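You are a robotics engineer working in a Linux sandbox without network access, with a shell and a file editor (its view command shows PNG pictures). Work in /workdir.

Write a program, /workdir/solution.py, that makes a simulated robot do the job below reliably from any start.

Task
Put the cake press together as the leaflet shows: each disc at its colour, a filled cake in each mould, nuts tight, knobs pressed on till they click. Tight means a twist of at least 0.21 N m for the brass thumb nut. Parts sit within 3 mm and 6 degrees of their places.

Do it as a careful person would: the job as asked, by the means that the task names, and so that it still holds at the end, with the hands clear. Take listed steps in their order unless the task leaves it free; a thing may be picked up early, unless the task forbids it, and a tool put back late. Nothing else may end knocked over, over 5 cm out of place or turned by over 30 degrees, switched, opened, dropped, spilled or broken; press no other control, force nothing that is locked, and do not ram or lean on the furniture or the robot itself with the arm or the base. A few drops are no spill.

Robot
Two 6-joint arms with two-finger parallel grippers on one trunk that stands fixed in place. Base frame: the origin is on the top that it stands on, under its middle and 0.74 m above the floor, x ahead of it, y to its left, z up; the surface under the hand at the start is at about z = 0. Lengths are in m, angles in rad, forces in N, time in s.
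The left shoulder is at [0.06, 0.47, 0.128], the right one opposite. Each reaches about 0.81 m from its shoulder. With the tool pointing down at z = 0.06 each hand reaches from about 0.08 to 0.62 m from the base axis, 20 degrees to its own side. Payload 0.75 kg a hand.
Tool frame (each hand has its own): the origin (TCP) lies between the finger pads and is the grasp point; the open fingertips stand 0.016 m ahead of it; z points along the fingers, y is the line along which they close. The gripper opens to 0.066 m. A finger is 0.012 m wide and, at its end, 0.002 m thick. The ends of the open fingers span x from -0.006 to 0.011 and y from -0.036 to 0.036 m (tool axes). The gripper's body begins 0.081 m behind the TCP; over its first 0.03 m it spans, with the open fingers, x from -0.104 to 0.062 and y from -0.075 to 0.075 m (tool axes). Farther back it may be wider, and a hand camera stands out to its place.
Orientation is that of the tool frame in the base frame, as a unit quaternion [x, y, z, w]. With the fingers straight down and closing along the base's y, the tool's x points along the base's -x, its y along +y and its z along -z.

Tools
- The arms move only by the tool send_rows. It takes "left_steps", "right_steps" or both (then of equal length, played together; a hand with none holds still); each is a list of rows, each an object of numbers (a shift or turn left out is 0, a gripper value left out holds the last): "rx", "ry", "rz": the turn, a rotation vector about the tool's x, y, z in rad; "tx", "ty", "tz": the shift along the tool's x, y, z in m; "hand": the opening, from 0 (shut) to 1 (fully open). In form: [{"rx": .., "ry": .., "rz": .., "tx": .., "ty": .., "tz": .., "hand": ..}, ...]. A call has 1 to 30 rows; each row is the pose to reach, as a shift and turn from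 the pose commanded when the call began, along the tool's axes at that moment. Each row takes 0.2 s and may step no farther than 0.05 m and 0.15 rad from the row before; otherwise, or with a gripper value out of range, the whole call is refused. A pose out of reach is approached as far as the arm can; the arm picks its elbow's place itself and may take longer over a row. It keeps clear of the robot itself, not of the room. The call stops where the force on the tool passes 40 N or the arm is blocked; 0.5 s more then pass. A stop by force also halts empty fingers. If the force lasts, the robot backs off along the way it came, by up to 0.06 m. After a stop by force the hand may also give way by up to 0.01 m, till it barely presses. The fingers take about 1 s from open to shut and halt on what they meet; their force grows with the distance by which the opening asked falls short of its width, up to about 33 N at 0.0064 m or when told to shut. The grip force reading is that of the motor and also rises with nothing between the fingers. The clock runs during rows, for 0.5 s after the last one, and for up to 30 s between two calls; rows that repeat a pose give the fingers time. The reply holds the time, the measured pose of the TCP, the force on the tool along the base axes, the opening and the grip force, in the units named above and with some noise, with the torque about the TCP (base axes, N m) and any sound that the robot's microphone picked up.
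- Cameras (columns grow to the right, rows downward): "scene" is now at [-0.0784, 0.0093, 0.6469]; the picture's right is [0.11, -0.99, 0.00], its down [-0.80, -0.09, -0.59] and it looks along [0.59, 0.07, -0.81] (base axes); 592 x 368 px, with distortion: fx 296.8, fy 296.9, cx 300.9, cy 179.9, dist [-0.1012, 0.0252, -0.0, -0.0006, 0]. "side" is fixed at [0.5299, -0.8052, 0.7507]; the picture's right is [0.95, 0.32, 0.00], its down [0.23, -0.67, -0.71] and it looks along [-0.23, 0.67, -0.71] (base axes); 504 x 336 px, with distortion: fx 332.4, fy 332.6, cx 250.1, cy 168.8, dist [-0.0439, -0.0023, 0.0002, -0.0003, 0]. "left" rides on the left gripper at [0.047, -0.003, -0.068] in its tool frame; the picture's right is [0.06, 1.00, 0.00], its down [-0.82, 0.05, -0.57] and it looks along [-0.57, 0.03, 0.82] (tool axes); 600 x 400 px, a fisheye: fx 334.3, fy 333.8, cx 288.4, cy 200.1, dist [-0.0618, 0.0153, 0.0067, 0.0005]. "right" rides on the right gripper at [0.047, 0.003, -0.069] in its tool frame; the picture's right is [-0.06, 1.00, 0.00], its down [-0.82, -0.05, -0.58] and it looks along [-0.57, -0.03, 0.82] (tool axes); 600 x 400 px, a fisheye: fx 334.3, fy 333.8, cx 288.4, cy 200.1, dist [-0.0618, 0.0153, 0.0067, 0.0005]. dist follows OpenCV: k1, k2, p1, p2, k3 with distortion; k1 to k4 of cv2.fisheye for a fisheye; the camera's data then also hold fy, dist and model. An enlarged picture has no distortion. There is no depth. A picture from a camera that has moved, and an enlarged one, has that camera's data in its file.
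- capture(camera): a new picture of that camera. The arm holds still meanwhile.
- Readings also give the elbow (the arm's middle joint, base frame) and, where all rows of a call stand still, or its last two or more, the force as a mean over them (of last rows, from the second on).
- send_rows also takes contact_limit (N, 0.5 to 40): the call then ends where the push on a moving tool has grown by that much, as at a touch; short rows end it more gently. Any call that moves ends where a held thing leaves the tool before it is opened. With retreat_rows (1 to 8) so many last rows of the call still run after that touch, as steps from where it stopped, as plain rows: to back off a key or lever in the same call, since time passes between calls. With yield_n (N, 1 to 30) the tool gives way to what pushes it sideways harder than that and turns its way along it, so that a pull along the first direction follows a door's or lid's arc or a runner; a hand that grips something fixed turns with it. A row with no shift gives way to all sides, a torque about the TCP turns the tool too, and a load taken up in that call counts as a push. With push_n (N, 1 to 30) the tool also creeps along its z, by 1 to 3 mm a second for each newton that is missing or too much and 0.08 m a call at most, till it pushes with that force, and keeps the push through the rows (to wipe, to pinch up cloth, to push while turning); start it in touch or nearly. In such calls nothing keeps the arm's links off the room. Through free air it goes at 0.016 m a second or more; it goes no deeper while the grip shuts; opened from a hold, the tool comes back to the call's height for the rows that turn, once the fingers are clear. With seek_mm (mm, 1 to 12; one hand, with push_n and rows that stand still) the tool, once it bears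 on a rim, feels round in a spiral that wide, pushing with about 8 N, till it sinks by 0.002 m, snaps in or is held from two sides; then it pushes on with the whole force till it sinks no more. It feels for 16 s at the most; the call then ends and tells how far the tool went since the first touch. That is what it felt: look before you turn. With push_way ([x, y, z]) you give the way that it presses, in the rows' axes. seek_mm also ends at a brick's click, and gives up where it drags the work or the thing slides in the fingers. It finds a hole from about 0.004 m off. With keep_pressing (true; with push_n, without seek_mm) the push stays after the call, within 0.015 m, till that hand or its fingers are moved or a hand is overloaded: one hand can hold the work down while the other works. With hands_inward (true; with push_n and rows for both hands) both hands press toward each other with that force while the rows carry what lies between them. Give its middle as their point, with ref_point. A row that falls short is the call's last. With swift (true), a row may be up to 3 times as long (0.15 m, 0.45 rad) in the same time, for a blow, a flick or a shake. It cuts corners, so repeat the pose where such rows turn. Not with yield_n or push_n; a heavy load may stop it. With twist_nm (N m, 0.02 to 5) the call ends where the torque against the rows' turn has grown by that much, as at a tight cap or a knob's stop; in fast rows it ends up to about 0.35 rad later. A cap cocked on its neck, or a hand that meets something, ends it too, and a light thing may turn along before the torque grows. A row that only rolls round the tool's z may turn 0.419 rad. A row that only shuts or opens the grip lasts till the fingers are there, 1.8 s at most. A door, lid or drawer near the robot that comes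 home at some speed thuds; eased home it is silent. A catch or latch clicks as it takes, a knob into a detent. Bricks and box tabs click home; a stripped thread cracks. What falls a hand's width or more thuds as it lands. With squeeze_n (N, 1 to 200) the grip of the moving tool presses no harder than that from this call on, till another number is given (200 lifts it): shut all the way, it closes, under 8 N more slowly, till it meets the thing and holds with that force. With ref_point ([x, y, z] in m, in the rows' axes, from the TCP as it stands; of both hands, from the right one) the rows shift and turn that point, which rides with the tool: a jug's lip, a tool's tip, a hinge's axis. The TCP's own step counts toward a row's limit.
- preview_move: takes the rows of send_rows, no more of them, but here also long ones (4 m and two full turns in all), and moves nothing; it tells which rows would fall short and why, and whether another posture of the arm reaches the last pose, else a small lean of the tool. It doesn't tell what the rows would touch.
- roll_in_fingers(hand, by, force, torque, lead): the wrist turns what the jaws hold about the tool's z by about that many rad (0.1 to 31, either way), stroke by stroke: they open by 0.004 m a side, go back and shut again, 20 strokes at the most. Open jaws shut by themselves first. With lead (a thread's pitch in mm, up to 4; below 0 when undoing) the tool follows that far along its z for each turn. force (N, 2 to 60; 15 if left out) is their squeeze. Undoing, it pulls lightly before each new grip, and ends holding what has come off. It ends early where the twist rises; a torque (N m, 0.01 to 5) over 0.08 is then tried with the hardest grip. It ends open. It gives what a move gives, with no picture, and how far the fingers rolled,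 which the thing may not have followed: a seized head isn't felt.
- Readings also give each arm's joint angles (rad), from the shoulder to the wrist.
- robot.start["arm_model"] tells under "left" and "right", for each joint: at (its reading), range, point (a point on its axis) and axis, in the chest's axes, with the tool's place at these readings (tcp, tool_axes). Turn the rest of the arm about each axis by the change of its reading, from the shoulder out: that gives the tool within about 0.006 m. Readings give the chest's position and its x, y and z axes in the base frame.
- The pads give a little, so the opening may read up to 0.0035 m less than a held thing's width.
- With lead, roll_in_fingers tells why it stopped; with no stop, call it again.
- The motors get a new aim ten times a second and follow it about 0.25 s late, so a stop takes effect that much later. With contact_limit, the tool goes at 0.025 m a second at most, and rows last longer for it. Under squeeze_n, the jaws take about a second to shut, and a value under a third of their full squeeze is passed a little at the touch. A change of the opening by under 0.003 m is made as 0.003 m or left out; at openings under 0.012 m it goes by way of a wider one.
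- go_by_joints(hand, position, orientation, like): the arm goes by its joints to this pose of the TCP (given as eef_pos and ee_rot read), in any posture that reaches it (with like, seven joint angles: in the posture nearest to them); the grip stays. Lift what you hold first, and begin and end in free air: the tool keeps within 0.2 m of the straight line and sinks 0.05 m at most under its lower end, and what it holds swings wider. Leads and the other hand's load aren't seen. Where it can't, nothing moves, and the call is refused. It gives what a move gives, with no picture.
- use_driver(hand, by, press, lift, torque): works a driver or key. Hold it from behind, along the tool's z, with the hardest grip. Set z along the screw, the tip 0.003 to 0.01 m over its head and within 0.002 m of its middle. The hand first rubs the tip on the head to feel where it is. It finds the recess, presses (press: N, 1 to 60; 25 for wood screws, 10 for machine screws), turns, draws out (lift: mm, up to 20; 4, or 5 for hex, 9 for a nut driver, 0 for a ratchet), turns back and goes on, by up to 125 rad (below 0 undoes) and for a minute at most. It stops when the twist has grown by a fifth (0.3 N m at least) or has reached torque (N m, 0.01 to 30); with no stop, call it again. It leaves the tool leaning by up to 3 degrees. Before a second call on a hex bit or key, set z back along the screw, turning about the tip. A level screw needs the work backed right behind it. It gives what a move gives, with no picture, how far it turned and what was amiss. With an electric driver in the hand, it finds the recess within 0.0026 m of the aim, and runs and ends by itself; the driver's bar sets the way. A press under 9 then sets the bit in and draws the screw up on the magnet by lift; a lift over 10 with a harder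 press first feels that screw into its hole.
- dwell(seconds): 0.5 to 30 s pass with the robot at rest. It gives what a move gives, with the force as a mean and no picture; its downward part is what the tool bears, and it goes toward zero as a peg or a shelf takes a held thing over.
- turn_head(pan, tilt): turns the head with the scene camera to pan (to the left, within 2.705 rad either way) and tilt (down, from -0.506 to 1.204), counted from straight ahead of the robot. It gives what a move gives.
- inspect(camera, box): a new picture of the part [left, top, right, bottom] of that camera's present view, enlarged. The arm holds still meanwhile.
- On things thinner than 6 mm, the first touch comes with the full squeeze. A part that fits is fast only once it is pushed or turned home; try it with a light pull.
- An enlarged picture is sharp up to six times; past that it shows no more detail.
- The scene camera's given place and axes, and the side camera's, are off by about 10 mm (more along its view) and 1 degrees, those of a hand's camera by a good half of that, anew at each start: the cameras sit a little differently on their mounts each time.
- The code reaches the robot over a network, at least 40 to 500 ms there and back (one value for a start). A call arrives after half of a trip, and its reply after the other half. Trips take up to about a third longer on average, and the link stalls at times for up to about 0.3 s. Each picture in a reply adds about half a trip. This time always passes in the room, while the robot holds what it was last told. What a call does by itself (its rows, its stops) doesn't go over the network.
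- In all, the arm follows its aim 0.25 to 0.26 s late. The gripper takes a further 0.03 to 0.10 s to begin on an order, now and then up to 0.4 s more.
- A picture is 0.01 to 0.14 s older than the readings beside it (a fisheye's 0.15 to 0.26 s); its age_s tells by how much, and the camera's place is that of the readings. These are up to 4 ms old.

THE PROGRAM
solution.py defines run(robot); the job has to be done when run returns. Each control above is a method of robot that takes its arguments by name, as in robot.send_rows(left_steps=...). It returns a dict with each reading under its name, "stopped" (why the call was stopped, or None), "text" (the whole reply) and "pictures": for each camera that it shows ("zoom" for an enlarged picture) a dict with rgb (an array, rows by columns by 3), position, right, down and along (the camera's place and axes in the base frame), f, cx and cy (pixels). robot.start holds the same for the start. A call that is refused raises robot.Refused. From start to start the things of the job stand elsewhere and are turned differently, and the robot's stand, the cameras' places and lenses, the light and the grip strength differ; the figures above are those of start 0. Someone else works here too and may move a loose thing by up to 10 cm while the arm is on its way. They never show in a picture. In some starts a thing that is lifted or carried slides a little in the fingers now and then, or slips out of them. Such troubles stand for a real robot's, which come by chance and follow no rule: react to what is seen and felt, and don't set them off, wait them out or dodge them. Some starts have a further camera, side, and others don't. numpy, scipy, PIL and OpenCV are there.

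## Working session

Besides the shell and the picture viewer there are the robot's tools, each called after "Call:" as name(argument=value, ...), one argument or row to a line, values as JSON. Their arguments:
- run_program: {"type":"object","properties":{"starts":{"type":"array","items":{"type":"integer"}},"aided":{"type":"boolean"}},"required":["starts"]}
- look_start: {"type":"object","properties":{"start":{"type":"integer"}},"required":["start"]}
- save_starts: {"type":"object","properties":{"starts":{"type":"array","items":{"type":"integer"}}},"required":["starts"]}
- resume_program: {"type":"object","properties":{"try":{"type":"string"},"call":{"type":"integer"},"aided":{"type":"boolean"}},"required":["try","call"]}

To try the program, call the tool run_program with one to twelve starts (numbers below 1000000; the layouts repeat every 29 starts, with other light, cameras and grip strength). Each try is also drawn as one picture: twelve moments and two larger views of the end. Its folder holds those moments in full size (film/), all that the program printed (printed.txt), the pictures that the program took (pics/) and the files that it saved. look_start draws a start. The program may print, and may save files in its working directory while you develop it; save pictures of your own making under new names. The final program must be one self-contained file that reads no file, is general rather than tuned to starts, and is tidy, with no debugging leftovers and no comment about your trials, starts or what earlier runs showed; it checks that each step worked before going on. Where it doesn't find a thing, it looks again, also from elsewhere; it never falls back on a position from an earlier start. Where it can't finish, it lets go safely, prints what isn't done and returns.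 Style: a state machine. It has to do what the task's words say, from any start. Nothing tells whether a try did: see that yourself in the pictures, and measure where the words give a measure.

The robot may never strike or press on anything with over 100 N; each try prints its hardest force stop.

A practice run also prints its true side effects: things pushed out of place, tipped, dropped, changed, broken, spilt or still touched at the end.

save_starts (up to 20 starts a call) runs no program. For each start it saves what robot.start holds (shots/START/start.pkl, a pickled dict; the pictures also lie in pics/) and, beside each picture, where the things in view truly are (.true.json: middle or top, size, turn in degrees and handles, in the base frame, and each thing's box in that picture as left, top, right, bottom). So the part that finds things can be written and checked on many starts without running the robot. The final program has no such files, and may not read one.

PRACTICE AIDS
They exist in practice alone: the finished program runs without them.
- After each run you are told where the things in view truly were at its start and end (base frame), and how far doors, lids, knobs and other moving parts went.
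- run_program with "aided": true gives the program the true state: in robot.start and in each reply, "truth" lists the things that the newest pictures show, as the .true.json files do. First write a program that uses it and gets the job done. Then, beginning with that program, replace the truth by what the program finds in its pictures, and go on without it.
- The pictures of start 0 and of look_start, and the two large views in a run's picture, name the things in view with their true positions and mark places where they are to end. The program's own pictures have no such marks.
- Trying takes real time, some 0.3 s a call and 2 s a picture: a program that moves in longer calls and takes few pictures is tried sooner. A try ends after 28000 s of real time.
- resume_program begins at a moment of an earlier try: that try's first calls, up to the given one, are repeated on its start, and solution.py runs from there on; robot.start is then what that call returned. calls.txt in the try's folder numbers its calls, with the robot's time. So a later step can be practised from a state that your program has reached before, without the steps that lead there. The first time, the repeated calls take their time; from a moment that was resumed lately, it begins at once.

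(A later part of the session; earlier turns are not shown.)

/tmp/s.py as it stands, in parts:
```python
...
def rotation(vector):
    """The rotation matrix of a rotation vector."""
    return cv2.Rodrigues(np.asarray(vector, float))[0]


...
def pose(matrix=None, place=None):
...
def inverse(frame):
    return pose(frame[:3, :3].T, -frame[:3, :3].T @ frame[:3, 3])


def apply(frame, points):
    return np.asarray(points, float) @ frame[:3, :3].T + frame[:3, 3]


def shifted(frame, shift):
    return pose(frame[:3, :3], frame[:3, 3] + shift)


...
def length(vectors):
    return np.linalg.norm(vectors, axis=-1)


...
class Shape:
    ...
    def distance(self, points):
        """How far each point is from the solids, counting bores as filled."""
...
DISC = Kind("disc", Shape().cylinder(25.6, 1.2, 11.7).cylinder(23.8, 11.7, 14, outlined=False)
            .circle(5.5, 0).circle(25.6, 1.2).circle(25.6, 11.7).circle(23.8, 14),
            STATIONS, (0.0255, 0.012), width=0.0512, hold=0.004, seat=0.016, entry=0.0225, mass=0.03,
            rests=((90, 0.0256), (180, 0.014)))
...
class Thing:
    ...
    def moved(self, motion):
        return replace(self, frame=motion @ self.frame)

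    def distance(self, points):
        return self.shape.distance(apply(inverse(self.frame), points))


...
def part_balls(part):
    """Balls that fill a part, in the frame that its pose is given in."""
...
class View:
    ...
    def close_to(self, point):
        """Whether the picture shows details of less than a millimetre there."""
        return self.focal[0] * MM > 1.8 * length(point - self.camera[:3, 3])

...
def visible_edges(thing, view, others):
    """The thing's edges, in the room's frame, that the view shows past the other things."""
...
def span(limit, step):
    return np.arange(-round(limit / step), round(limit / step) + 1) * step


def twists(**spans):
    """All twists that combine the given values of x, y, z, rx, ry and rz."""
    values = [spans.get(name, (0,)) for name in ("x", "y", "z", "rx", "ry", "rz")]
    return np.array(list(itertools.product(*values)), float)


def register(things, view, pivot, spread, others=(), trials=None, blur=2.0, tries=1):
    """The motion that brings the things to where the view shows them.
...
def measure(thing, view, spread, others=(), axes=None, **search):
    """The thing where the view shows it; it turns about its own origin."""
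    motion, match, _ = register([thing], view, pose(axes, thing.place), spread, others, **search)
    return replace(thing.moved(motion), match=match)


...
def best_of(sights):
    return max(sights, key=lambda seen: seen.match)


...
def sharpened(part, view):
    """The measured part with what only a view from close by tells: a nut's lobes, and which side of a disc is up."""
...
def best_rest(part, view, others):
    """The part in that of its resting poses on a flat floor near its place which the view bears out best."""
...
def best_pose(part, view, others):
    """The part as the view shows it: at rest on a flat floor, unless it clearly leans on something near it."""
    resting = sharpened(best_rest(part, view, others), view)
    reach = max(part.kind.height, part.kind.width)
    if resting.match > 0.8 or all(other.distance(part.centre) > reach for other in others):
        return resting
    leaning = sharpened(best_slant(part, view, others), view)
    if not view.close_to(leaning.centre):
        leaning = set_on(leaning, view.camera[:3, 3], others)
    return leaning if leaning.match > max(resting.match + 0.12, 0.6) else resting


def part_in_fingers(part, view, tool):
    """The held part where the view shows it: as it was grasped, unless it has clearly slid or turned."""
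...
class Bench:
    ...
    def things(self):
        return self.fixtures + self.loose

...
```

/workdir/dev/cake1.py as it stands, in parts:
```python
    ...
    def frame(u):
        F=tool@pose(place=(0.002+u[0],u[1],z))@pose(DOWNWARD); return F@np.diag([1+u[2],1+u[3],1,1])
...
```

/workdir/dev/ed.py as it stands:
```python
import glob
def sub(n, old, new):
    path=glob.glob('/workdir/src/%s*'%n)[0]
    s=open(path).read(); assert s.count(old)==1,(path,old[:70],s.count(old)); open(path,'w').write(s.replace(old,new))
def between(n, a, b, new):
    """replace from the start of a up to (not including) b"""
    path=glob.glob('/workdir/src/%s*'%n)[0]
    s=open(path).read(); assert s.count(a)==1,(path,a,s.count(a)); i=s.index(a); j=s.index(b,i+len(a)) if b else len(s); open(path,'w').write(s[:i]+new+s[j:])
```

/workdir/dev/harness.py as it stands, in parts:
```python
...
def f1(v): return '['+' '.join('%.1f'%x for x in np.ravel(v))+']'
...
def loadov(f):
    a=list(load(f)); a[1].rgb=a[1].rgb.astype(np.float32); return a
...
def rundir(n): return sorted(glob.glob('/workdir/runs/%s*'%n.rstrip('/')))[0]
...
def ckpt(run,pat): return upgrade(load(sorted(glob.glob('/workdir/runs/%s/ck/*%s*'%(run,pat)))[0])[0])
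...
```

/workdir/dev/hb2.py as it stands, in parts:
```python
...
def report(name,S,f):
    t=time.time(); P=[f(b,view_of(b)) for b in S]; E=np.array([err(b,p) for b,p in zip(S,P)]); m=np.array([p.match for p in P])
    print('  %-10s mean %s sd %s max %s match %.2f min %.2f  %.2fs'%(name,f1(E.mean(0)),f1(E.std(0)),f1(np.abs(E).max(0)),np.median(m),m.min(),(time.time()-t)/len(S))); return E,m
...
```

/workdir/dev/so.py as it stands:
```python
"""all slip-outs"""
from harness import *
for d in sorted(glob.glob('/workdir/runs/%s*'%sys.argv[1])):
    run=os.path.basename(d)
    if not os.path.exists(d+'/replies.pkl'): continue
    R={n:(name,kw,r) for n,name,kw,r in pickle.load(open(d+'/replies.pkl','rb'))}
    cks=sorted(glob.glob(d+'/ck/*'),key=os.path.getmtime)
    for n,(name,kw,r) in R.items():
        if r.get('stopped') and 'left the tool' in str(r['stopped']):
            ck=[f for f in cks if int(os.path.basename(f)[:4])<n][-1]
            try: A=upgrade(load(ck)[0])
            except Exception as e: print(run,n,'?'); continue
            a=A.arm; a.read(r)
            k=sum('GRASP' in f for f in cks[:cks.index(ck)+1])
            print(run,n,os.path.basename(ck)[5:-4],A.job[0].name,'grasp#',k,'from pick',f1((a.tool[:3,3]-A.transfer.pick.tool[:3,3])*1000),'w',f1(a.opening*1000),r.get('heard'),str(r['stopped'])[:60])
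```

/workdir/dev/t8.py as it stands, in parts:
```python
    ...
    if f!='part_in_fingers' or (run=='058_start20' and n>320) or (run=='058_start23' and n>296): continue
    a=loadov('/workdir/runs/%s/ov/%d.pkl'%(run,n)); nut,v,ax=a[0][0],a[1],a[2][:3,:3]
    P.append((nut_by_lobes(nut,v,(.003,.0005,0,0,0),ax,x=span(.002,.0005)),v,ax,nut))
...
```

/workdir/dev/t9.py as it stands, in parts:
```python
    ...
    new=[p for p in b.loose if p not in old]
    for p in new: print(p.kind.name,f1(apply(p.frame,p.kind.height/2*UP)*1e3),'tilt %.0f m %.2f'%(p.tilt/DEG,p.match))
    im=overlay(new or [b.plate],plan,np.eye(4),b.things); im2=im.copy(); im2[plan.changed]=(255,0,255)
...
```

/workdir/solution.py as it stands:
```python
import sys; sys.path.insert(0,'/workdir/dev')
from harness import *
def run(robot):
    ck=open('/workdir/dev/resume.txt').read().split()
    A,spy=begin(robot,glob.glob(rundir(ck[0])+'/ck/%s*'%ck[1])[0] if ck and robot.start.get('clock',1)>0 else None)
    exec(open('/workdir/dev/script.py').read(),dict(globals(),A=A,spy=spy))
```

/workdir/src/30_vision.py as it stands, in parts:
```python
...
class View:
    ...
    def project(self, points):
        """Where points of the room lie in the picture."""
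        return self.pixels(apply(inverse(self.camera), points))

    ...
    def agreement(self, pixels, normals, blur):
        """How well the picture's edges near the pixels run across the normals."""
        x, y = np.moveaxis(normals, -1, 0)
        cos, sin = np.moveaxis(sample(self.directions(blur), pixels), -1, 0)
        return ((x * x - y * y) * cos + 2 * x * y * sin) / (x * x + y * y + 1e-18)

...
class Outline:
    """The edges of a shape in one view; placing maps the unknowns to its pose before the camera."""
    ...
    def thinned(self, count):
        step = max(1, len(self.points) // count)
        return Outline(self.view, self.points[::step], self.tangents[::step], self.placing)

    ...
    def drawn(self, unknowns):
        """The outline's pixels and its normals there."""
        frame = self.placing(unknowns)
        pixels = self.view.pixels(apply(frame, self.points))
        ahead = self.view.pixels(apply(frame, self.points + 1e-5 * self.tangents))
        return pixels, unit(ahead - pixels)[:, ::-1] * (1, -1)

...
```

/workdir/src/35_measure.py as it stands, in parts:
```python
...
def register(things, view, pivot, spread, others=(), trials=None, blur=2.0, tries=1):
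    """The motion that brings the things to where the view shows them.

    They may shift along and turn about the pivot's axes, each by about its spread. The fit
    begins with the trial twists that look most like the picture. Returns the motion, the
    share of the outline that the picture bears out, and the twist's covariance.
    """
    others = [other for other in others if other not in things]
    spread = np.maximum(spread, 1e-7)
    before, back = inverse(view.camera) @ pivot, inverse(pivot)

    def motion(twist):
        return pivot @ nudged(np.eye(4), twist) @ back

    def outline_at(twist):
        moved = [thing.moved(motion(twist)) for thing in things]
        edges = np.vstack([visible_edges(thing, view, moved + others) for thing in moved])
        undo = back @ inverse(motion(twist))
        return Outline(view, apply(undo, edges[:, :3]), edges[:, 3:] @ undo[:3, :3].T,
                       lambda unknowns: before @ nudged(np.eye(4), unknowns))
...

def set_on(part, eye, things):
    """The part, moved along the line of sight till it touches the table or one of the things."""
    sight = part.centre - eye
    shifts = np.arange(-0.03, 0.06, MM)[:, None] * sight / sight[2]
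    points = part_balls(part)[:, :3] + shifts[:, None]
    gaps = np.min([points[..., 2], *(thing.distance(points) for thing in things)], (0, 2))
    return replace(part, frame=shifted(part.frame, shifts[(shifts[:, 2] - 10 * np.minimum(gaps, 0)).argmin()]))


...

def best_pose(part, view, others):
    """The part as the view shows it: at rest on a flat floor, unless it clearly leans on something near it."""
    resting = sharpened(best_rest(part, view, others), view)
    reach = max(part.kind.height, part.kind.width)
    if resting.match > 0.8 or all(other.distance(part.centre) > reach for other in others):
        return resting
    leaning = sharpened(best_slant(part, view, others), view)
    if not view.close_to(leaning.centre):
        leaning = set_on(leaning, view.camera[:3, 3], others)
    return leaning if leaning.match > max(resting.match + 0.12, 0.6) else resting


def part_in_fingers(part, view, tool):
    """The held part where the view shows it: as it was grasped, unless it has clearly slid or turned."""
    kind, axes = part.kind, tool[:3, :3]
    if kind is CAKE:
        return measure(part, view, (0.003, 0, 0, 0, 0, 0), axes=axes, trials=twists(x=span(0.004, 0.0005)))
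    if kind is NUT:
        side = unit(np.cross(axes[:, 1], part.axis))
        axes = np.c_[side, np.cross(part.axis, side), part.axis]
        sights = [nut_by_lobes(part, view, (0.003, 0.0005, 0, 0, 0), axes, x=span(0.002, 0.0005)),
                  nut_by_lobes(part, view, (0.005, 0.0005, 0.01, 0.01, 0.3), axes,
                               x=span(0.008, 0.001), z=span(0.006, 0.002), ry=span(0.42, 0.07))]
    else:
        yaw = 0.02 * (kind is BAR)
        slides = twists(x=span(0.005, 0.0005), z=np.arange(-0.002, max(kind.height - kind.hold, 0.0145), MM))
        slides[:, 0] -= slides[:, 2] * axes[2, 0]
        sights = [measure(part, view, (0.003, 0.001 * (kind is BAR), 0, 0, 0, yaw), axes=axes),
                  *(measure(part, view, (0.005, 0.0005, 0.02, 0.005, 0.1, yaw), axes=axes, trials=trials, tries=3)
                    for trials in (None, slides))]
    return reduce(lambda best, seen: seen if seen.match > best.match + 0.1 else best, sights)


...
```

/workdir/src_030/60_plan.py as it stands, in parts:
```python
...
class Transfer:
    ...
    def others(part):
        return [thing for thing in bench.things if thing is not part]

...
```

View /workdir/view/a.png

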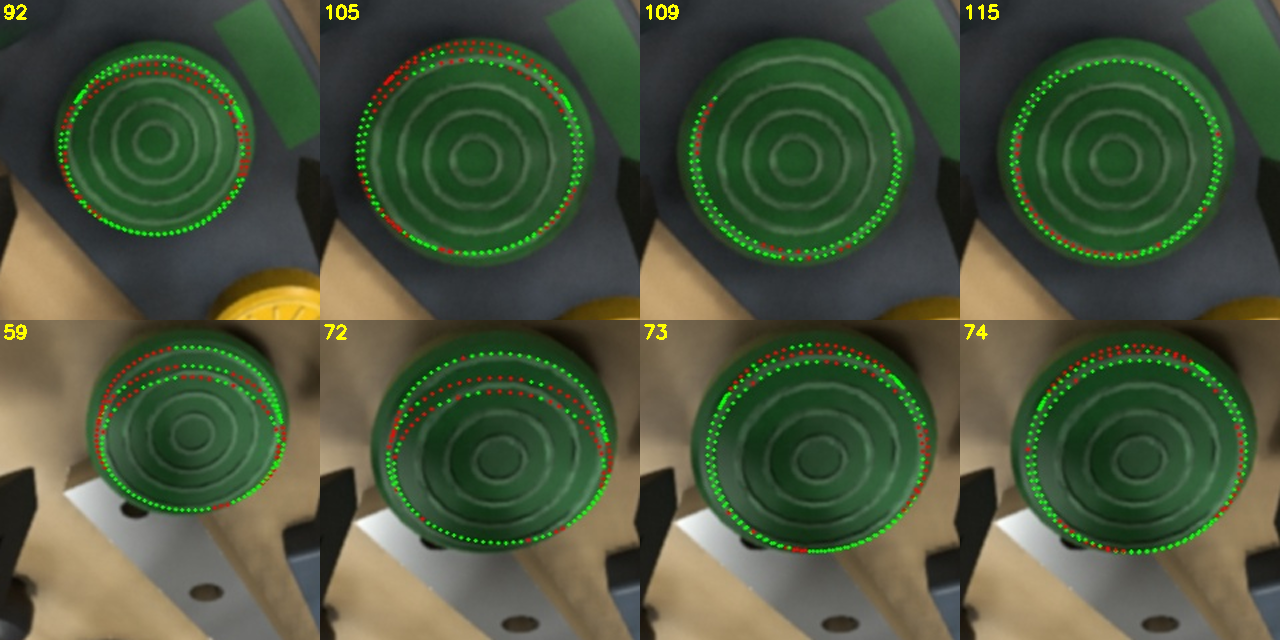

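```bash
cd /workdir/dev; sed -n '1,125p' ../src/30_vision.py; cat hb2.py
```

```text
# ---------------------------------------------------------------------------
# Pictures, and fitting shapes to the edges in them
# ---------------------------------------------------------------------------

class View:
    """A picture with its lens, the pose given for its camera and the best estimate of that pose."""

    def __init__(self, picture, blur=0.7):
        self.rgb = cv2.GaussianBlur(np.asarray(picture["rgb"], np.float32), (0, 0), blur)
        self.size = np.array(self.rgb.shape[1::-1])
        self.focal = np.array([picture["f"], picture.get("fy", picture["f"])])
        self.centre = np.array([picture["cx"], picture["cy"]])
        self.model = picture.get("model")
        self.dist = np.array(picture.get("dist", np.zeros(5)), float)
        axes = np.array([picture["right"], picture["down"], picture["along"]]).T
        self.given = pose(Rotation.from_matrix(axes).as_matrix(), picture["position"])
        self.camera = self.given
        self.blocked = np.zeros(self.rgb.shape[:2], bool)   # covered by the robot
        self.changed = np.zeros(self.rgb.shape[:2], bool)   # not as at the start, for no known reason
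        self._directions = {}

    @cached_property
    def gain(self):
        """The factors that give the table's wood its known colour."""
        colours = self.rgb[~self.blocked][::17]
        warm = colours[colours[:, 0] > 1.2 * colours[:, 2] + 10]
        return WOOD / np.median(warm if len(warm) else colours, 0)

    def pixels(self, points):
        """Where points of the camera's frame lie in the picture."""
        x, y, z = np.moveaxis(points, -1, 0)
        k = self.dist
        if self.model == "fisheye":
            radius = np.maximum(np.hypot(x, y), 1e-12)
            angle = np.minimum(np.arctan2(radius, z), 1.5)
            scale = angle * np.polyval([k[3], k[2], k[1], k[0], 1], angle ** 2) / radius
            x, y = x * scale, y * scale
        else:
            x, y = x / np.maximum(z, 1e-3), y / np.maximum(z, 1e-3)
            if self.model:
                square = np.minimum(x * x + y * y, 4.0)
                scale = np.polyval([k[4], k[1], k[0], 1], square)
                x, y = (x * scale + 2 * k[2] * x * y + k[3] * (square + 2 * x * x),
                        y * scale + 2 * k[3] * x * y + k[2] * (square + 2 * y * y))
        return np.stack([x, y], -1) * self.focal + self.centre

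    def project(self, points):
        """Where points of the room lie in the picture."""
        return self.pixels(apply(inverse(self.camera), points))

    def rays(self, pixels):
        """The directions, in the camera's frame, in which pixels look."""
        flat = (np.asarray(pixels, float).reshape(-1, 2) - self.centre) / self.focal
        if self.model == "fisheye":
            radius = angle = length(flat)
            for _ in range(8):
                angle = radius / np.polyval([*self.dist[::-1], 1], angle ** 2)
            return np.c_[unit(flat) * np.sin(angle)[:, None], np.cos(angle)]
        if self.model:
            flat = cv2.undistortPointsIter(flat[:, None], np.eye(3), self.dist, None, None,
                                           (cv2.TERM_CRITERIA_COUNT, 30, 0))[:, 0]
        return unit(np.c_[flat, np.ones(len(flat))])

    def on_level(self, pixels, height):
        """The points of the room at that height which the pixels show."""
        rays, eye = self.rays(pixels) @ self.camera[:3, :3].T, self.camera[:3, 3]
        return eye + rays * (height - eye[2]) / rays[:, 2:]

    def shows(self, pixels, border=3):
        """Which pixels are in the picture and not covered by the robot."""
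        inside = ((pixels > border) & (pixels < self.size - 1 - border)).all(-1)
        spots = np.clip(np.round(pixels), 0, self.size - 1).astype(int)
        return inside & ~self.blocked[spots[..., 1], spots[..., 0]]

    def close_to(self, point):
        """Whether the picture shows details of less than a millimetre there."""
        return self.focal[0] * MM > 1.8 * length(point - self.camera[:3, 3])

    def unshaded(self):
        """The view with nothing but its hues, so that light and shade make no edges."""
        view = copy(self)
        levels = np.log(cv2.GaussianBlur(self.rgb, (0, 0), 0.7) + 6)
        view.rgb, view._directions = 250 * (levels - levels.mean(-1, keepdims=True)), {}
        return view

    def directions(self, blur):
        if blur not in self._directions:
            field = edge_directions(self.rgb)
            field[self.blocked] = 0
            self._directions[blur] = cv2.GaussianBlur(field, (0, 0), blur)
        return self._directions[blur]

    def agreement(self, pixels, normals, blur):
        """How well the picture's edges near the pixels run across the normals."""
        x, y = np.moveaxis(normals, -1, 0)
        cos, sin = np.moveaxis(sample(self.directions(blur), pixels), -1, 0)
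        return ((x * x - y * y) * cos + 2 * x * y * sin) / (x * x + y * y + 1e-18)

    def edges_near(self, pixels, normals, reach):
        """For each pixel, the offset along its normal to the best edge, and that edge's weight."""
        steps = np.arange(-np.ceil(reach) - 1, np.ceil(reach) + 1.1, 0.5)
        line = pixels[:, None] + steps[:, None] * normals[:, None]
        aside = (normals[:, ::-1] * (1, -1))[:, None]
        left, middle, right = (sample(self.rgb, line + side * aside) for side in (-1, 0, 1))
        profile = (left + middle + right) / 3
        across = length(profile[:, 2:] - profile[:, :-2])
        along = length(right - left)[:, 2:-2] / 2
        before, peak, after = across[:, :-2], across[:, 1:-1], across[:, 2:]
        steps = steps[2:-2]
        is_edge = (peak >= before) & (peak > after) & (peak > 2.5) & (along < 0.6 * peak)
        merit = is_edge * np.sqrt(peak) * np.exp(-(steps / reach) ** 2)
        best = np.arange(len(pixels)), merit.argmax(1)
        bend = np.minimum(before[best] - 2 * peak[best] + after[best], -1e-6)
        offset = steps[best[1]] + np.clip(0.25 * (before[best] - after[best]) / bend, -0.5, 0.5)
        return offset, is_edge[best] * peak[best] ** 2 / (peak[best] ** 2 + 36)


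def sample(image, pixels):
    """The image's values at a two-dimensional array of pixels."""
    return cv2.remap(image, pixels.astype(np.float32), None, cv2.INTER_LINEAR)


def edge_directions(rgb, faint=4.0):
    """Cosine and sine of twice the direction across the edge at each pixel; small where faint."""
    dx = cv2.Sobel(rgb, cv2.CV_32F, 1, 0, scale=1 / 8)
from harness import *
B=load('hb.pkl')
def view_of(b):
    v=loadov(b['f'])[1]; v.camera=b['tool']@b['mount']; return v
def err(b,p):
    k=p.kind; return np.r_[(apply(inverse(b['tool'])@p.frame,(0.028 if k is KNOB else k.height)/2*UP)-b['true'])*1e3,lean_of(p.frame)/DEG-b['tilt']]
def report(name,S,f):
    t=time.time(); P=[f(b,view_of(b)) for b in S]; E=np.array([err(b,p) for b,p in zip(S,P)]); m=np.array([p.match for p in P])
    print('  %-10s mean %s sd %s max %s match %.2f min %.2f  %.2fs'%(name,f1(E.mean(0)),f1(E.std(0)),f1(np.abs(E).max(0)),np.median(m),m.min(),(time.time()-t)/len(S))); return E,m
if __name__=='__main__':
  for k in KINDS:
    S=[b for b in B if b['ref'].kind is k][::2]; print(k.name,len(S))
    def mk(spread,un=False): return lambda b,v: measure(b['ref'].moved(b['tool']),v.unshaded() if un else v,spread,axes=b['tool'][:3,:3])
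    report('grasp',S,mk((0,)*6)); report('x',S,mk((.003,0,0,0,0,0))); report('x,ry',S,mk((.003,0,0,0,.1,0))); report('xyz,ry',S,mk((.003,.001,.003,.005,.1,0.02*(k is BAR))))
```

```bash
cd /workdir/dev && cat > t14.py <<'E'
from hb2 import *
S=[b for b in B if b['ref'].kind is DISC]
E,m=report('disc',S,lambda b,v: part_in_fingers(b['ref'].moved(b['tool']),v,b['tool']))
for run,n,true in (('059_start0',92,(294,-123,28,11)),('059_start0',105,(294,-123,28,11)),('059_start3',59,(238,189,14,18)),('059_start3',72,(238,189,14,18))):
    things,v,pivot,spread,others,*_=loadov(rundir(run)+'/ov/%d.pkl'%n); t=time.time()
    first=measure(things[0],v,spread,others,trials=twists(x=span(0.008, 0.001), y=span(0.008, 0.001)),tries=3)
    p=best_pose(things[0],v,others); print(run,n,'first %.2f'%first.match,f1(p.centre*1e3),'tilt %.0f m %.2f'%(p.tilt/DEG,p.match),true,'%.1fs'%(time.time()-t))
A=ckpt('059_start0','0201_ALIGN')
for n in (85,88):
    things,v,pivot,*_=loadov(rundir('059_start0')+'/ov/%d.pkl'%n); tool=v.camera@inverse(A.arm.geometry.mount)
    p=part_in_fingers(things[0],v,tool); print(n,f1((p.place-things[0].place)*1e3),p.match)
E
python t14.py; python - <<'E'
from ed import *
sub('30','''    def directions(self, blur):''','''    @cached_property
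    def without_relief(self):
        """The view without thin bright lines, such as the ridges of a pattern."""
        view = copy(self)
        view.rgb, view._directions = cv2.morphologyEx(self.rgb, cv2.MORPH_OPEN, disk(9)), {}
        return view

    def directions(self, blur):''')
sub('30','''def sample(image, pixels):''','''def disk(size):
    return cv2.getStructuringElement(cv2.MORPH_ELLIPSE, (size, size))


def sample(image, pixels):''')
sub('35','''    spread = np.maximum(spread, 1e-7)
''','''    spread = np.maximum(spread, 1e-7)
    if things[0].kind is DISC and view.close_to(things[0].place):
        view = view.without_relief
''')
E
python t14.py
```

```text
  disc       mean [-0.3 -0.3 0.6 0.0] sd [0.5 0.5 0.5 0.4] max [1.4 1.3 2.0 1.9] match 0.86 min 0.69  0.11s
059_start0 92 first 0.62 [292.9 -122.5 22.4] tilt 0 m 0.64 (294, -123, 28, 11) 1.7s
059_start0 105 first 0.55 [297.0 -117.5 15.4] tilt 36 m 0.83 (294, -123, 28, 11) 1.6s
059_start3 59 first 0.57 [233.2 180.3 6.5] tilt 0 m 0.58 (238, 189, 14, 18) 1.7s
059_start3 72 first 0.59 [232.5 177.6 1.5] tilt 23 m 0.70 (238, 189, 14, 18) 1.7s
85 [0.1 0.1 -0.0] 0.7315436241610739
88 [4.4 3.8 -10.6] 0.7592592592592593
  disc       mean [-0.2 -0.3 0.6 0.1] sd [0.5 0.5 0.6 0.6] max [1.5 1.4 2.0 4.1] match 0.80 min 0.56  0.10s
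059_start0 92 first 0.41 [292.9 -122.5 22.4] tilt 0 m 0.48 (294, -123, 28, 11) 1.8s
059_start0 105 first 0.51 [292.7 -122.5 22.4] tilt 0 m 0.53 (294, -123, 28, 11) 1.6s
059_start3 59 first 0.41 [236.7 188.9 12.5] tilt 59 m 0.64 (238, 189, 14, 18) 1.7s
059_start3 72 first 0.46 [237.2 184.0 6.4] tilt 0 m 0.43 (238, 189, 14, 18) 1.7s
85 [0.0 0.0 -0.0] 0.6711409395973155
88 [0.3 0.4 0.6] 0.644927536231884
```

```bash
cd /workdir/dev && python - <<'E'
from ed import *
between('35','def set_on(part, eye, things):','def best_pose(part, view, others):','''def gaps_under(part, shifts, things):
    """How far the part stays from the table and the things after each of the shifts."""
    points = part_balls(part)[:, :3] + np.reshape(shifts, (-1, 1, 3))
    return np.min([points[..., 2], *(thing.distance(points) for thing in things)], (0, 2))


def set_on(part, eye, things):
    """The part, moved along the line of sight till it touches the table or one of the things."""
    sight = part.centre - eye
    shifts = np.arange(-0.03, 0.06, MM)[:, None] * sight / sight[2]
    sunk = np.maximum(-gaps_under(part, shifts, things), 0)
    return replace(part, frame=shifted(part.frame, shifts[(shifts[:, 2] + 10 * sunk).argmin()]))


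def best_slant(part, view, others):
    """The part at whatever slant the view bears out best, as when it leans on one of the others."""
    kind, centre, eye = part.kind, part.centre, view.camera[:3, 3]
    shifts = twists(x=span(0.014, 0.002), y=span(0.014, 0.002))[:, :3] @ view.camera[:3, :3].T
    offsets = view.project(centre + shifts) - view.project(centre)
    blur, guesses = max(2, round(length(offsets[1] - offsets[0]) / 2)), []
    for index, height in enumerate(np.linspace(1, -1, 400)):
        turn = rotation(GOLDEN_ANGLE * index * UP) @ rotation([np.arccos(height), 0, 0])
        guess = replace(part, frame=pose(turn, centre - turn @ kind.middle))
        if view.close_to(centre):
            guess = set_on(guess, eye, others)
        edges = visible_edges(guess, view, ())
        outline = Outline(view, edges[:, :3], edges[:, 3:], inverse).thinned(100)
        if len(edges):
            pixels, normals = outline.drawn(view.camera)
            scores = view.agreement(pixels + offsets[:, None], normals, blur).mean(1)
            guesses.append(replace(guess, frame=shifted(guess.frame, shifts[scores.argmax()]), match=scores.max()))
    sights = []
    for guess in sorted(guesses, key=lambda guess: -guess.match)[:12]:
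        motion, match, _ = register([guess], view, pose(guess.frame[:3, :3], guess.centre),
                                    (0.006, 0.006, 0.006, 0.15, 0.15, 0), others, blur=blur)
        seen = replace(guess.moved(motion), match=match)
        if not view.close_to(centre):
            seen = set_on(seen, eye, others)
        elif abs(gaps_under(seen, 0 * UP, others)[0]) > 0.004:
            seen.match = 0
        sights.append(seen)
    return best_of(sights)


''')
between('35','    reach = max(part.kind.height, part.kind.width)','def part_in_fingers','''    near = [other for other in others if other.distance(part.centre) < max(part.kind.height, part.kind.width)]
    if resting.match > 0.8 or not near:
        return resting
    leaning = sharpened(best_slant(part, view, near), view)
    return leaning if leaning.match > max(resting.match + 0.12, 0.6) else resting


''')
sub('35','''    return reduce(lambda best, seen: seen if seen.match > best.match + 0.1 else best, sights)
''','''    best = sights[0]
    for count, seen in enumerate(sights[1:], 1):
        if seen.distance(apply(tool, PAD)) < 0 and seen.match > best_of(sights[:count]).match + 0.1:
            best = seen
    return best
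''')
E
grep -n "reduce" ../src/*.py | grep -v "maximum.reduce"; for k in 9 7 1; do sed -i "s/MORPH_OPEN, disk([0-9]*)/MORPH_OPEN, disk($k)/" ../src/30_vision.py; echo k=$k; python t14.py; done
```

```text
../src/00_head.py:9:from functools import cache, cached_property, partial, reduce
k=9
  disc       mean [-0.2 -0.3 0.6 0.1] sd [0.5 0.5 0.6 0.6] max [1.5 1.4 2.0 4.1] match 0.80 min 0.56  0.11s
059_start0 92 first 0.41 [293.4 -122.0 26.4] tilt 9 m 0.81 (294, -123, 28, 11) 3.0s
059_start0 105 first 0.51 [293.2 -122.1 26.2] tilt 9 m 0.84 (294, -123, 28, 11) 3.0s
059_start3 59 first 0.41 [236.7 188.7 12.7] tilt 17 m 0.77 (238, 189, 14, 18) 2.1s
059_start3 72 first 0.46 [236.7 188.3 11.4] tilt 18 m 0.79 (238, 189, 14, 18) 2.2s
85 [0.0 0.0 -0.0] 0.6711409395973155
88 [0.3 0.4 0.6] 0.644927536231884
k=7
  disc       mean [-0.2 -0.3 0.6 0.1] sd [0.5 0.5 0.6 0.6] max [1.4 1.4 2.0 4.1] match 0.82 min 0.58  0.11s
059_start0 92 first 0.48 [293.4 -122.0 26.3] tilt 9 m 0.80 (294, -123, 28, 11) 3.0s
059_start0 105 first 0.52 [292.9 -121.5 23.7] tilt 10 m 0.73 (294, -123, 28, 11) 2.8s
059_start3 59 first 0.41 [236.7 188.7 12.7] tilt 17 m 0.77 (238, 189, 14, 18) 2.3s
059_start3 72 first 0.55 [236.7 188.3 11.4] tilt 18 m 0.80 (238, 189, 14, 18) 2.1s
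85 [0.0 0.0 -0.0] 0.6644295302013423
88 [0.3 0.4 0.6] 0.6521739130434783
k=1
  disc       mean [-0.3 -0.3 0.6 0.0] sd [0.5 0.5 0.5 0.4] max [1.4 1.3 2.0 1.9] match 0.86 min 0.69  0.10s
059_start0 92 first 0.62 [293.4 -122.0 26.3] tilt 9 m 0.90 (294, -123, 28, 11) 2.9s
059_start0 105 first 0.55 [295.6 -121.9 22.5] tilt 0 m 0.59 (294, -123, 28, 11) 2.9s
059_start3 59 first 0.57 [233.2 180.3 6.5] tilt 0 m 0.58 (238, 189, 14, 18) 2.2s
059_start3 72 first 0.59 [236.7 188.3 11.4] tilt 18 m 0.81 (238, 189, 14, 18) 2.0s
85 [0.1 0.1 -0.0] 0.7315436241610739
88 [0.1 0.1 -0.0] 0.6308724832214765
```

```bash
cd /workdir/dev && python - <<'E'
from ed import *
sub('00',', partial, reduce',', partial')
sub('30','''    @cached_property
    def without_relief(self):
        """The view without thin bright lines, such as the ridges of a pattern."""
        view = copy(self)
        view.rgb, view._directions = cv2.morphologyEx(self.rgb, cv2.MORPH_OPEN, disk(1)), {}
''','''    def without_relief(self):
        """The view without thin bright lines, such as the ridges of a pattern."""
        view, brush = copy(self), cv2.getStructuringElement(cv2.MORPH_ELLIPSE, (9, 9))
        view.rgb, view._directions = cv2.morphologyEx(self.rgb, cv2.MORPH_OPEN, brush), {}
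''')
sub('30','''def disk(size):
    return cv2.getStructuringElement(cv2.MORPH_ELLIPSE, (size, size))


''','')
sub('35','''    if things[0].kind is DISC and view.close_to(things[0].place):
        view = view.without_relief
''','')
sub('35','''    resting = sharpened(best_rest(part, view, others), view)
''','''    plain = view.without_relief() if part.kind is DISC and view.close_to(part.centre) else view
    resting = sharpened(best_rest(part, plain, others), view)
''')
sub('35','best_slant(part, view, near), view)','best_slant(part, plain, near), view)')
E
python t14.py; python build.py /tmp/s.py
python so.py 059_start4; grep -an "" ../runs/059_start4/log.txt | sed -n '/DROP cake at .366/,/DROP plunger/p' | grep -v "best_slant\|genexpr\|part_in_f" | cut -c1-150 | head -70
```

```text
  disc       mean [-0.3 -0.3 0.6 0.0] sd [0.5 0.5 0.5 0.4] max [1.4 1.3 2.0 1.9] match 0.86 min 0.69  0.10s
059_start0 92 first 0.62 [293.4 -122.0 26.4] tilt 9 m 0.81 (294, -123, 28, 11) 3.0s
059_start0 105 first 0.55 [293.2 -122.1 26.2] tilt 9 m 0.84 (294, -123, 28, 11) 3.0s
059_start3 59 first 0.57 [236.7 188.7 12.7] tilt 17 m 0.76 (238, 189, 14, 18) 2.2s
059_start3 72 first 0.59 [236.7 188.3 11.4] tilt 18 m 0.79 (238, 189, 14, 18) 2.2s
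85 [0.1 0.1 -0.0] 0.7315436241610739
88 [0.1 0.1 -0.0] 0.6308724832214765
2452 lines
059_start4 262 CARRY mould grasp# 7 from pick [7.3 -80.1 70.6] w [0.0] None stopped in row 7 (left hand): the held thing left the tool; 
059_start4 287 CARRY mould grasp# 8 from pick [-1.6 -0.3 127.0] w [0.0] None stopped in row 10 (left hand): the held thing left the tool;
348:DROP cake at [366.3 -319.6 156.8] -> [('filled cake', '[481.0 -573.0 13.0]', 180), ('filled cake', '[301.0 -36.0 43.0]', 0), ('filled cake', '[300
349:!! Setback in CARRY: FORCED DROP of the cake
350:  CARRY #525 t=921 cpu=0.4 w=0.0 part-goal [67.5 -202.5 126.9]
351:  RECOVER #534 t=923 cpu=0.0 
352:  SURVEY #536 t=928 cpu=3.6 
353:  CALIBRATE #547 t=928 cpu=0.0 
354:  SEARCH #547 t=928 cpu=0.0 
355:CHOOSE #547 t=928 cpu=0.5 cake 2 right final from [485.6 -578.7 -0.0] lean 10 cost 1.2
356:    ov201 find_part cake m=0.77 [-6.0 5.6 0.1 -0.0 -0.0 -0.0]
357:    ov202 find_part cake m=0.82 [0.2 -0.1 0.1 0.0 0.0 0.0]
358:  APPROACH #547 t=949 cpu=0.3 
359:  GRASP #555 t=956 cpu=0.0 w=41.6 part-goal [180.6 -456.2 -15.7]
363:  CARRY #558 t=971 cpu=0.7 w=41.6 part-goal [-1.2 -0.2 48.4]
365:    ov207 find_receiver mould m=0.63 [-0.0 0.4 0.0 0.0 0.0 -0.0]
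367:    ov209 find_receiver mould m=0.92 [0.3 -0.2 -0.0 0.0 0.0 -0.0]
368:  ALIGN #567 t=984 cpu=0.2 w=41.6 part-goal [0.3 1.3 39.1]
369:  SINK_CAKE #578 t=994 cpu=0.0 
370:  VIEW_CAKE #582 t=1000 cpu=0.5 
371:    ov210 find_receiver mould m=0.80 [0.6 0.4 -0.0 0.0 0.0 0.0]
372:    ov211 cake_in cake m=0.72 [1.4 2.0 0.0 -0.0 0.0 0.0]
373:  VERIFY_CAKE #585 t=1000 cpu=0.1 part-goal [2.6 3.3 0.0] tilt 0.0 TRUE [2.7 -1.0 0.0] tilt 180
374:  CENTRE_CAKE #586 t=1016 cpu=0.1 
375:  VIEW_CAKE #596 t=1020 cpu=0.5 
376:    ov212 find_receiver mould m=0.82 [-0.4 -0.1 0.0 0.0 -0.0 0.0]
377:    ov213 cake_in cake m=0.69 [1.0 3.0 0.0 -0.0 0.0 -0.0]
378:  VERIFY_CAKE #599 t=1020 cpu=0.1 part-goal [0.2 2.5 0.0] tilt 0.0 TRUE [0.7 -0.0 0.0] tilt 180
379:  CENTRE_CAKE #600 t=1038 cpu=0.1 
380:  VIEW_CAKE #611 t=1042 cpu=0.5 
381:    ov214 find_receiver mould m=0.80 [0.1 0.2 0.0 0.0 -0.0 0.0]
382:    ov215 cake_in cake m=0.48 [0.7 1.5 0.0 -0.0 0.0 0.0]
383:  VERIFY_CAKE #614 t=1042 cpu=0.1 part-goal [0.7 1.1 0.0] tilt 0.0 TRUE [1.7 -0.0 0.0] tilt 180
384:  LEVEL_CAKE #615 t=1051 cpu=0.0 
385:  VIEW_CAKE #619 t=1056 cpu=0.5 
386:    ov216 find_receiver mould m=0.80 [0.3 0.1 -0.0 0.0 -0.0 0.0]
387:    ov217 cake_in cake m=0.62 [0.8 2.5 0.0 -0.0 0.0 0.0]
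388:  VERIFY_CAKE #622 t=1056 cpu=0.1 part-goal [1.1 2.2 0.0] tilt 0.0 TRUE [1.7 -0.0 0.0] tilt 180
389:  CENTRE_CAKE #623 t=1074 cpu=0.1 
390:  VIEW_CAKE #634 t=1078 cpu=0.6 
391:    ov218 find_receiver mould m=0.80 [0.5 0.2 -0.0 -0.0 0.0 -0.0]
392:    ov219 cake_in cake m=0.70 [0.6 2.8 0.0 -0.0 0.0 0.0]
393:  VERIFY_CAKE #637 t=1078 cpu=0.1 part-goal [0.9 2.4 0.0] tilt 0.0 TRUE [0.7 -0.0 0.0] tilt 180
394:  CENTRE_CAKE #638 t=1095 cpu=0.1 
395:  VIEW_CAKE #649 t=1100 cpu=0.5 
396:    ov220 find_receiver mould m=0.81 [0.8 1.3 0.0 -0.0 0.0 0.0]
397:    ov221 cake_in cake m=0.72 [0.8 2.2 0.0 -0.0 0.0 -0.0]
398:!! Setback in VERIFY_CAKE: the cake does not lie right in its mould
399:  VERIFY_CAKE #652 t=1100 cpu=0.1 part-goal [1.3 2.9 0.0] tilt 0.0 TRUE [1.7 -1.0 0.0] tilt 180
400:  RECOVER #653 t=1102 cpu=0.0 
401:  SURVEY #655 t=1109 cpu=1.9 
402:  CALIBRATE #666 t=1109 cpu=0.0 
403:  SEARCH #666 t=1109 cpu=0.0 
404:CHOOSE #666 t=1109 cpu=0.0 
405:  VIEW_CAKE #666 t=1120 cpu=0.6 
406:    ov222 find_receiver mould m=0.79 [0.0 -0.3 -0.0 0.0 -0.0 0.0]
407:    ov223 cake_in cake m=0.67 [0.8 2.2 0.0 -0.0 0.0 0.0]
408:  VERIFY_CAKE #669 t=1120 cpu=0.1 part-goal [1.4 2.6 0.0] tilt 0.0 TRUE [1.7 -1.0 0.0] tilt 180
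409:  CENTRE_CAKE #670 t=1136 cpu=0.1 
410:  VIEW_CAKE #680 t=1140 cpu=0.5 
411:    ov224 find_receiver mould m=0.79 [0.5 -0.6 -0.0 0.0 0.0 0.0]
412:    ov225 cake_in cake m=0.68 [1.0 3.3 0.0 -0.0 0.0 0.0]
413:  VERIFY_CAKE #683 t=1140 cpu=0.1 part-goal [1.2 2.1 0.0] tilt 0.0 TRUE [0.7 -1.0 0.0] tilt 180
414:  CENTRE_CAKE #684 t=1159 cpu=0.1 
415:  VIEW_CAKE #696 t=1163 cpu=0.5 
416:    ov226 find_receiver mould m=0.84 [-0.4 0.0 0.0 0.0 -0.0 -0.0]
417:    ov227 cake_in cake m=0.74 [0.9 2.7 0.0 -0.0 0.0 0.0]
418:  VERIFY_CAKE #699 t=1163 cpu=0.1 part-goal [0.2 2.2 0.0] tilt 0.0 TRUE [0.7 -1.0 0.0] tilt 180
419:  CENTRE_CAKE #700 t=1180 cpu=0.1 
420:  VIEW_CAKE #711 t=1185 cpu=0.5 
421:    ov228 find_receiver mould m=0.79 [0.4 0.9 0.0 -0.0 0.0 -0.0]
422:    ov229 cake_in cake m=0.70 [0.8 2.0 0.0 -0.0 0.0 0.0]
```

```bash
cd /workdir/dev && echo "go(A,spy,lambda A:A.job and A.setbacks[A.job]>=6)" > script.py; cp -r ../src ../src_060; df -h /workdir | tail -1
```

```text
/dev/vda        252G   33G   49G  40% /
```

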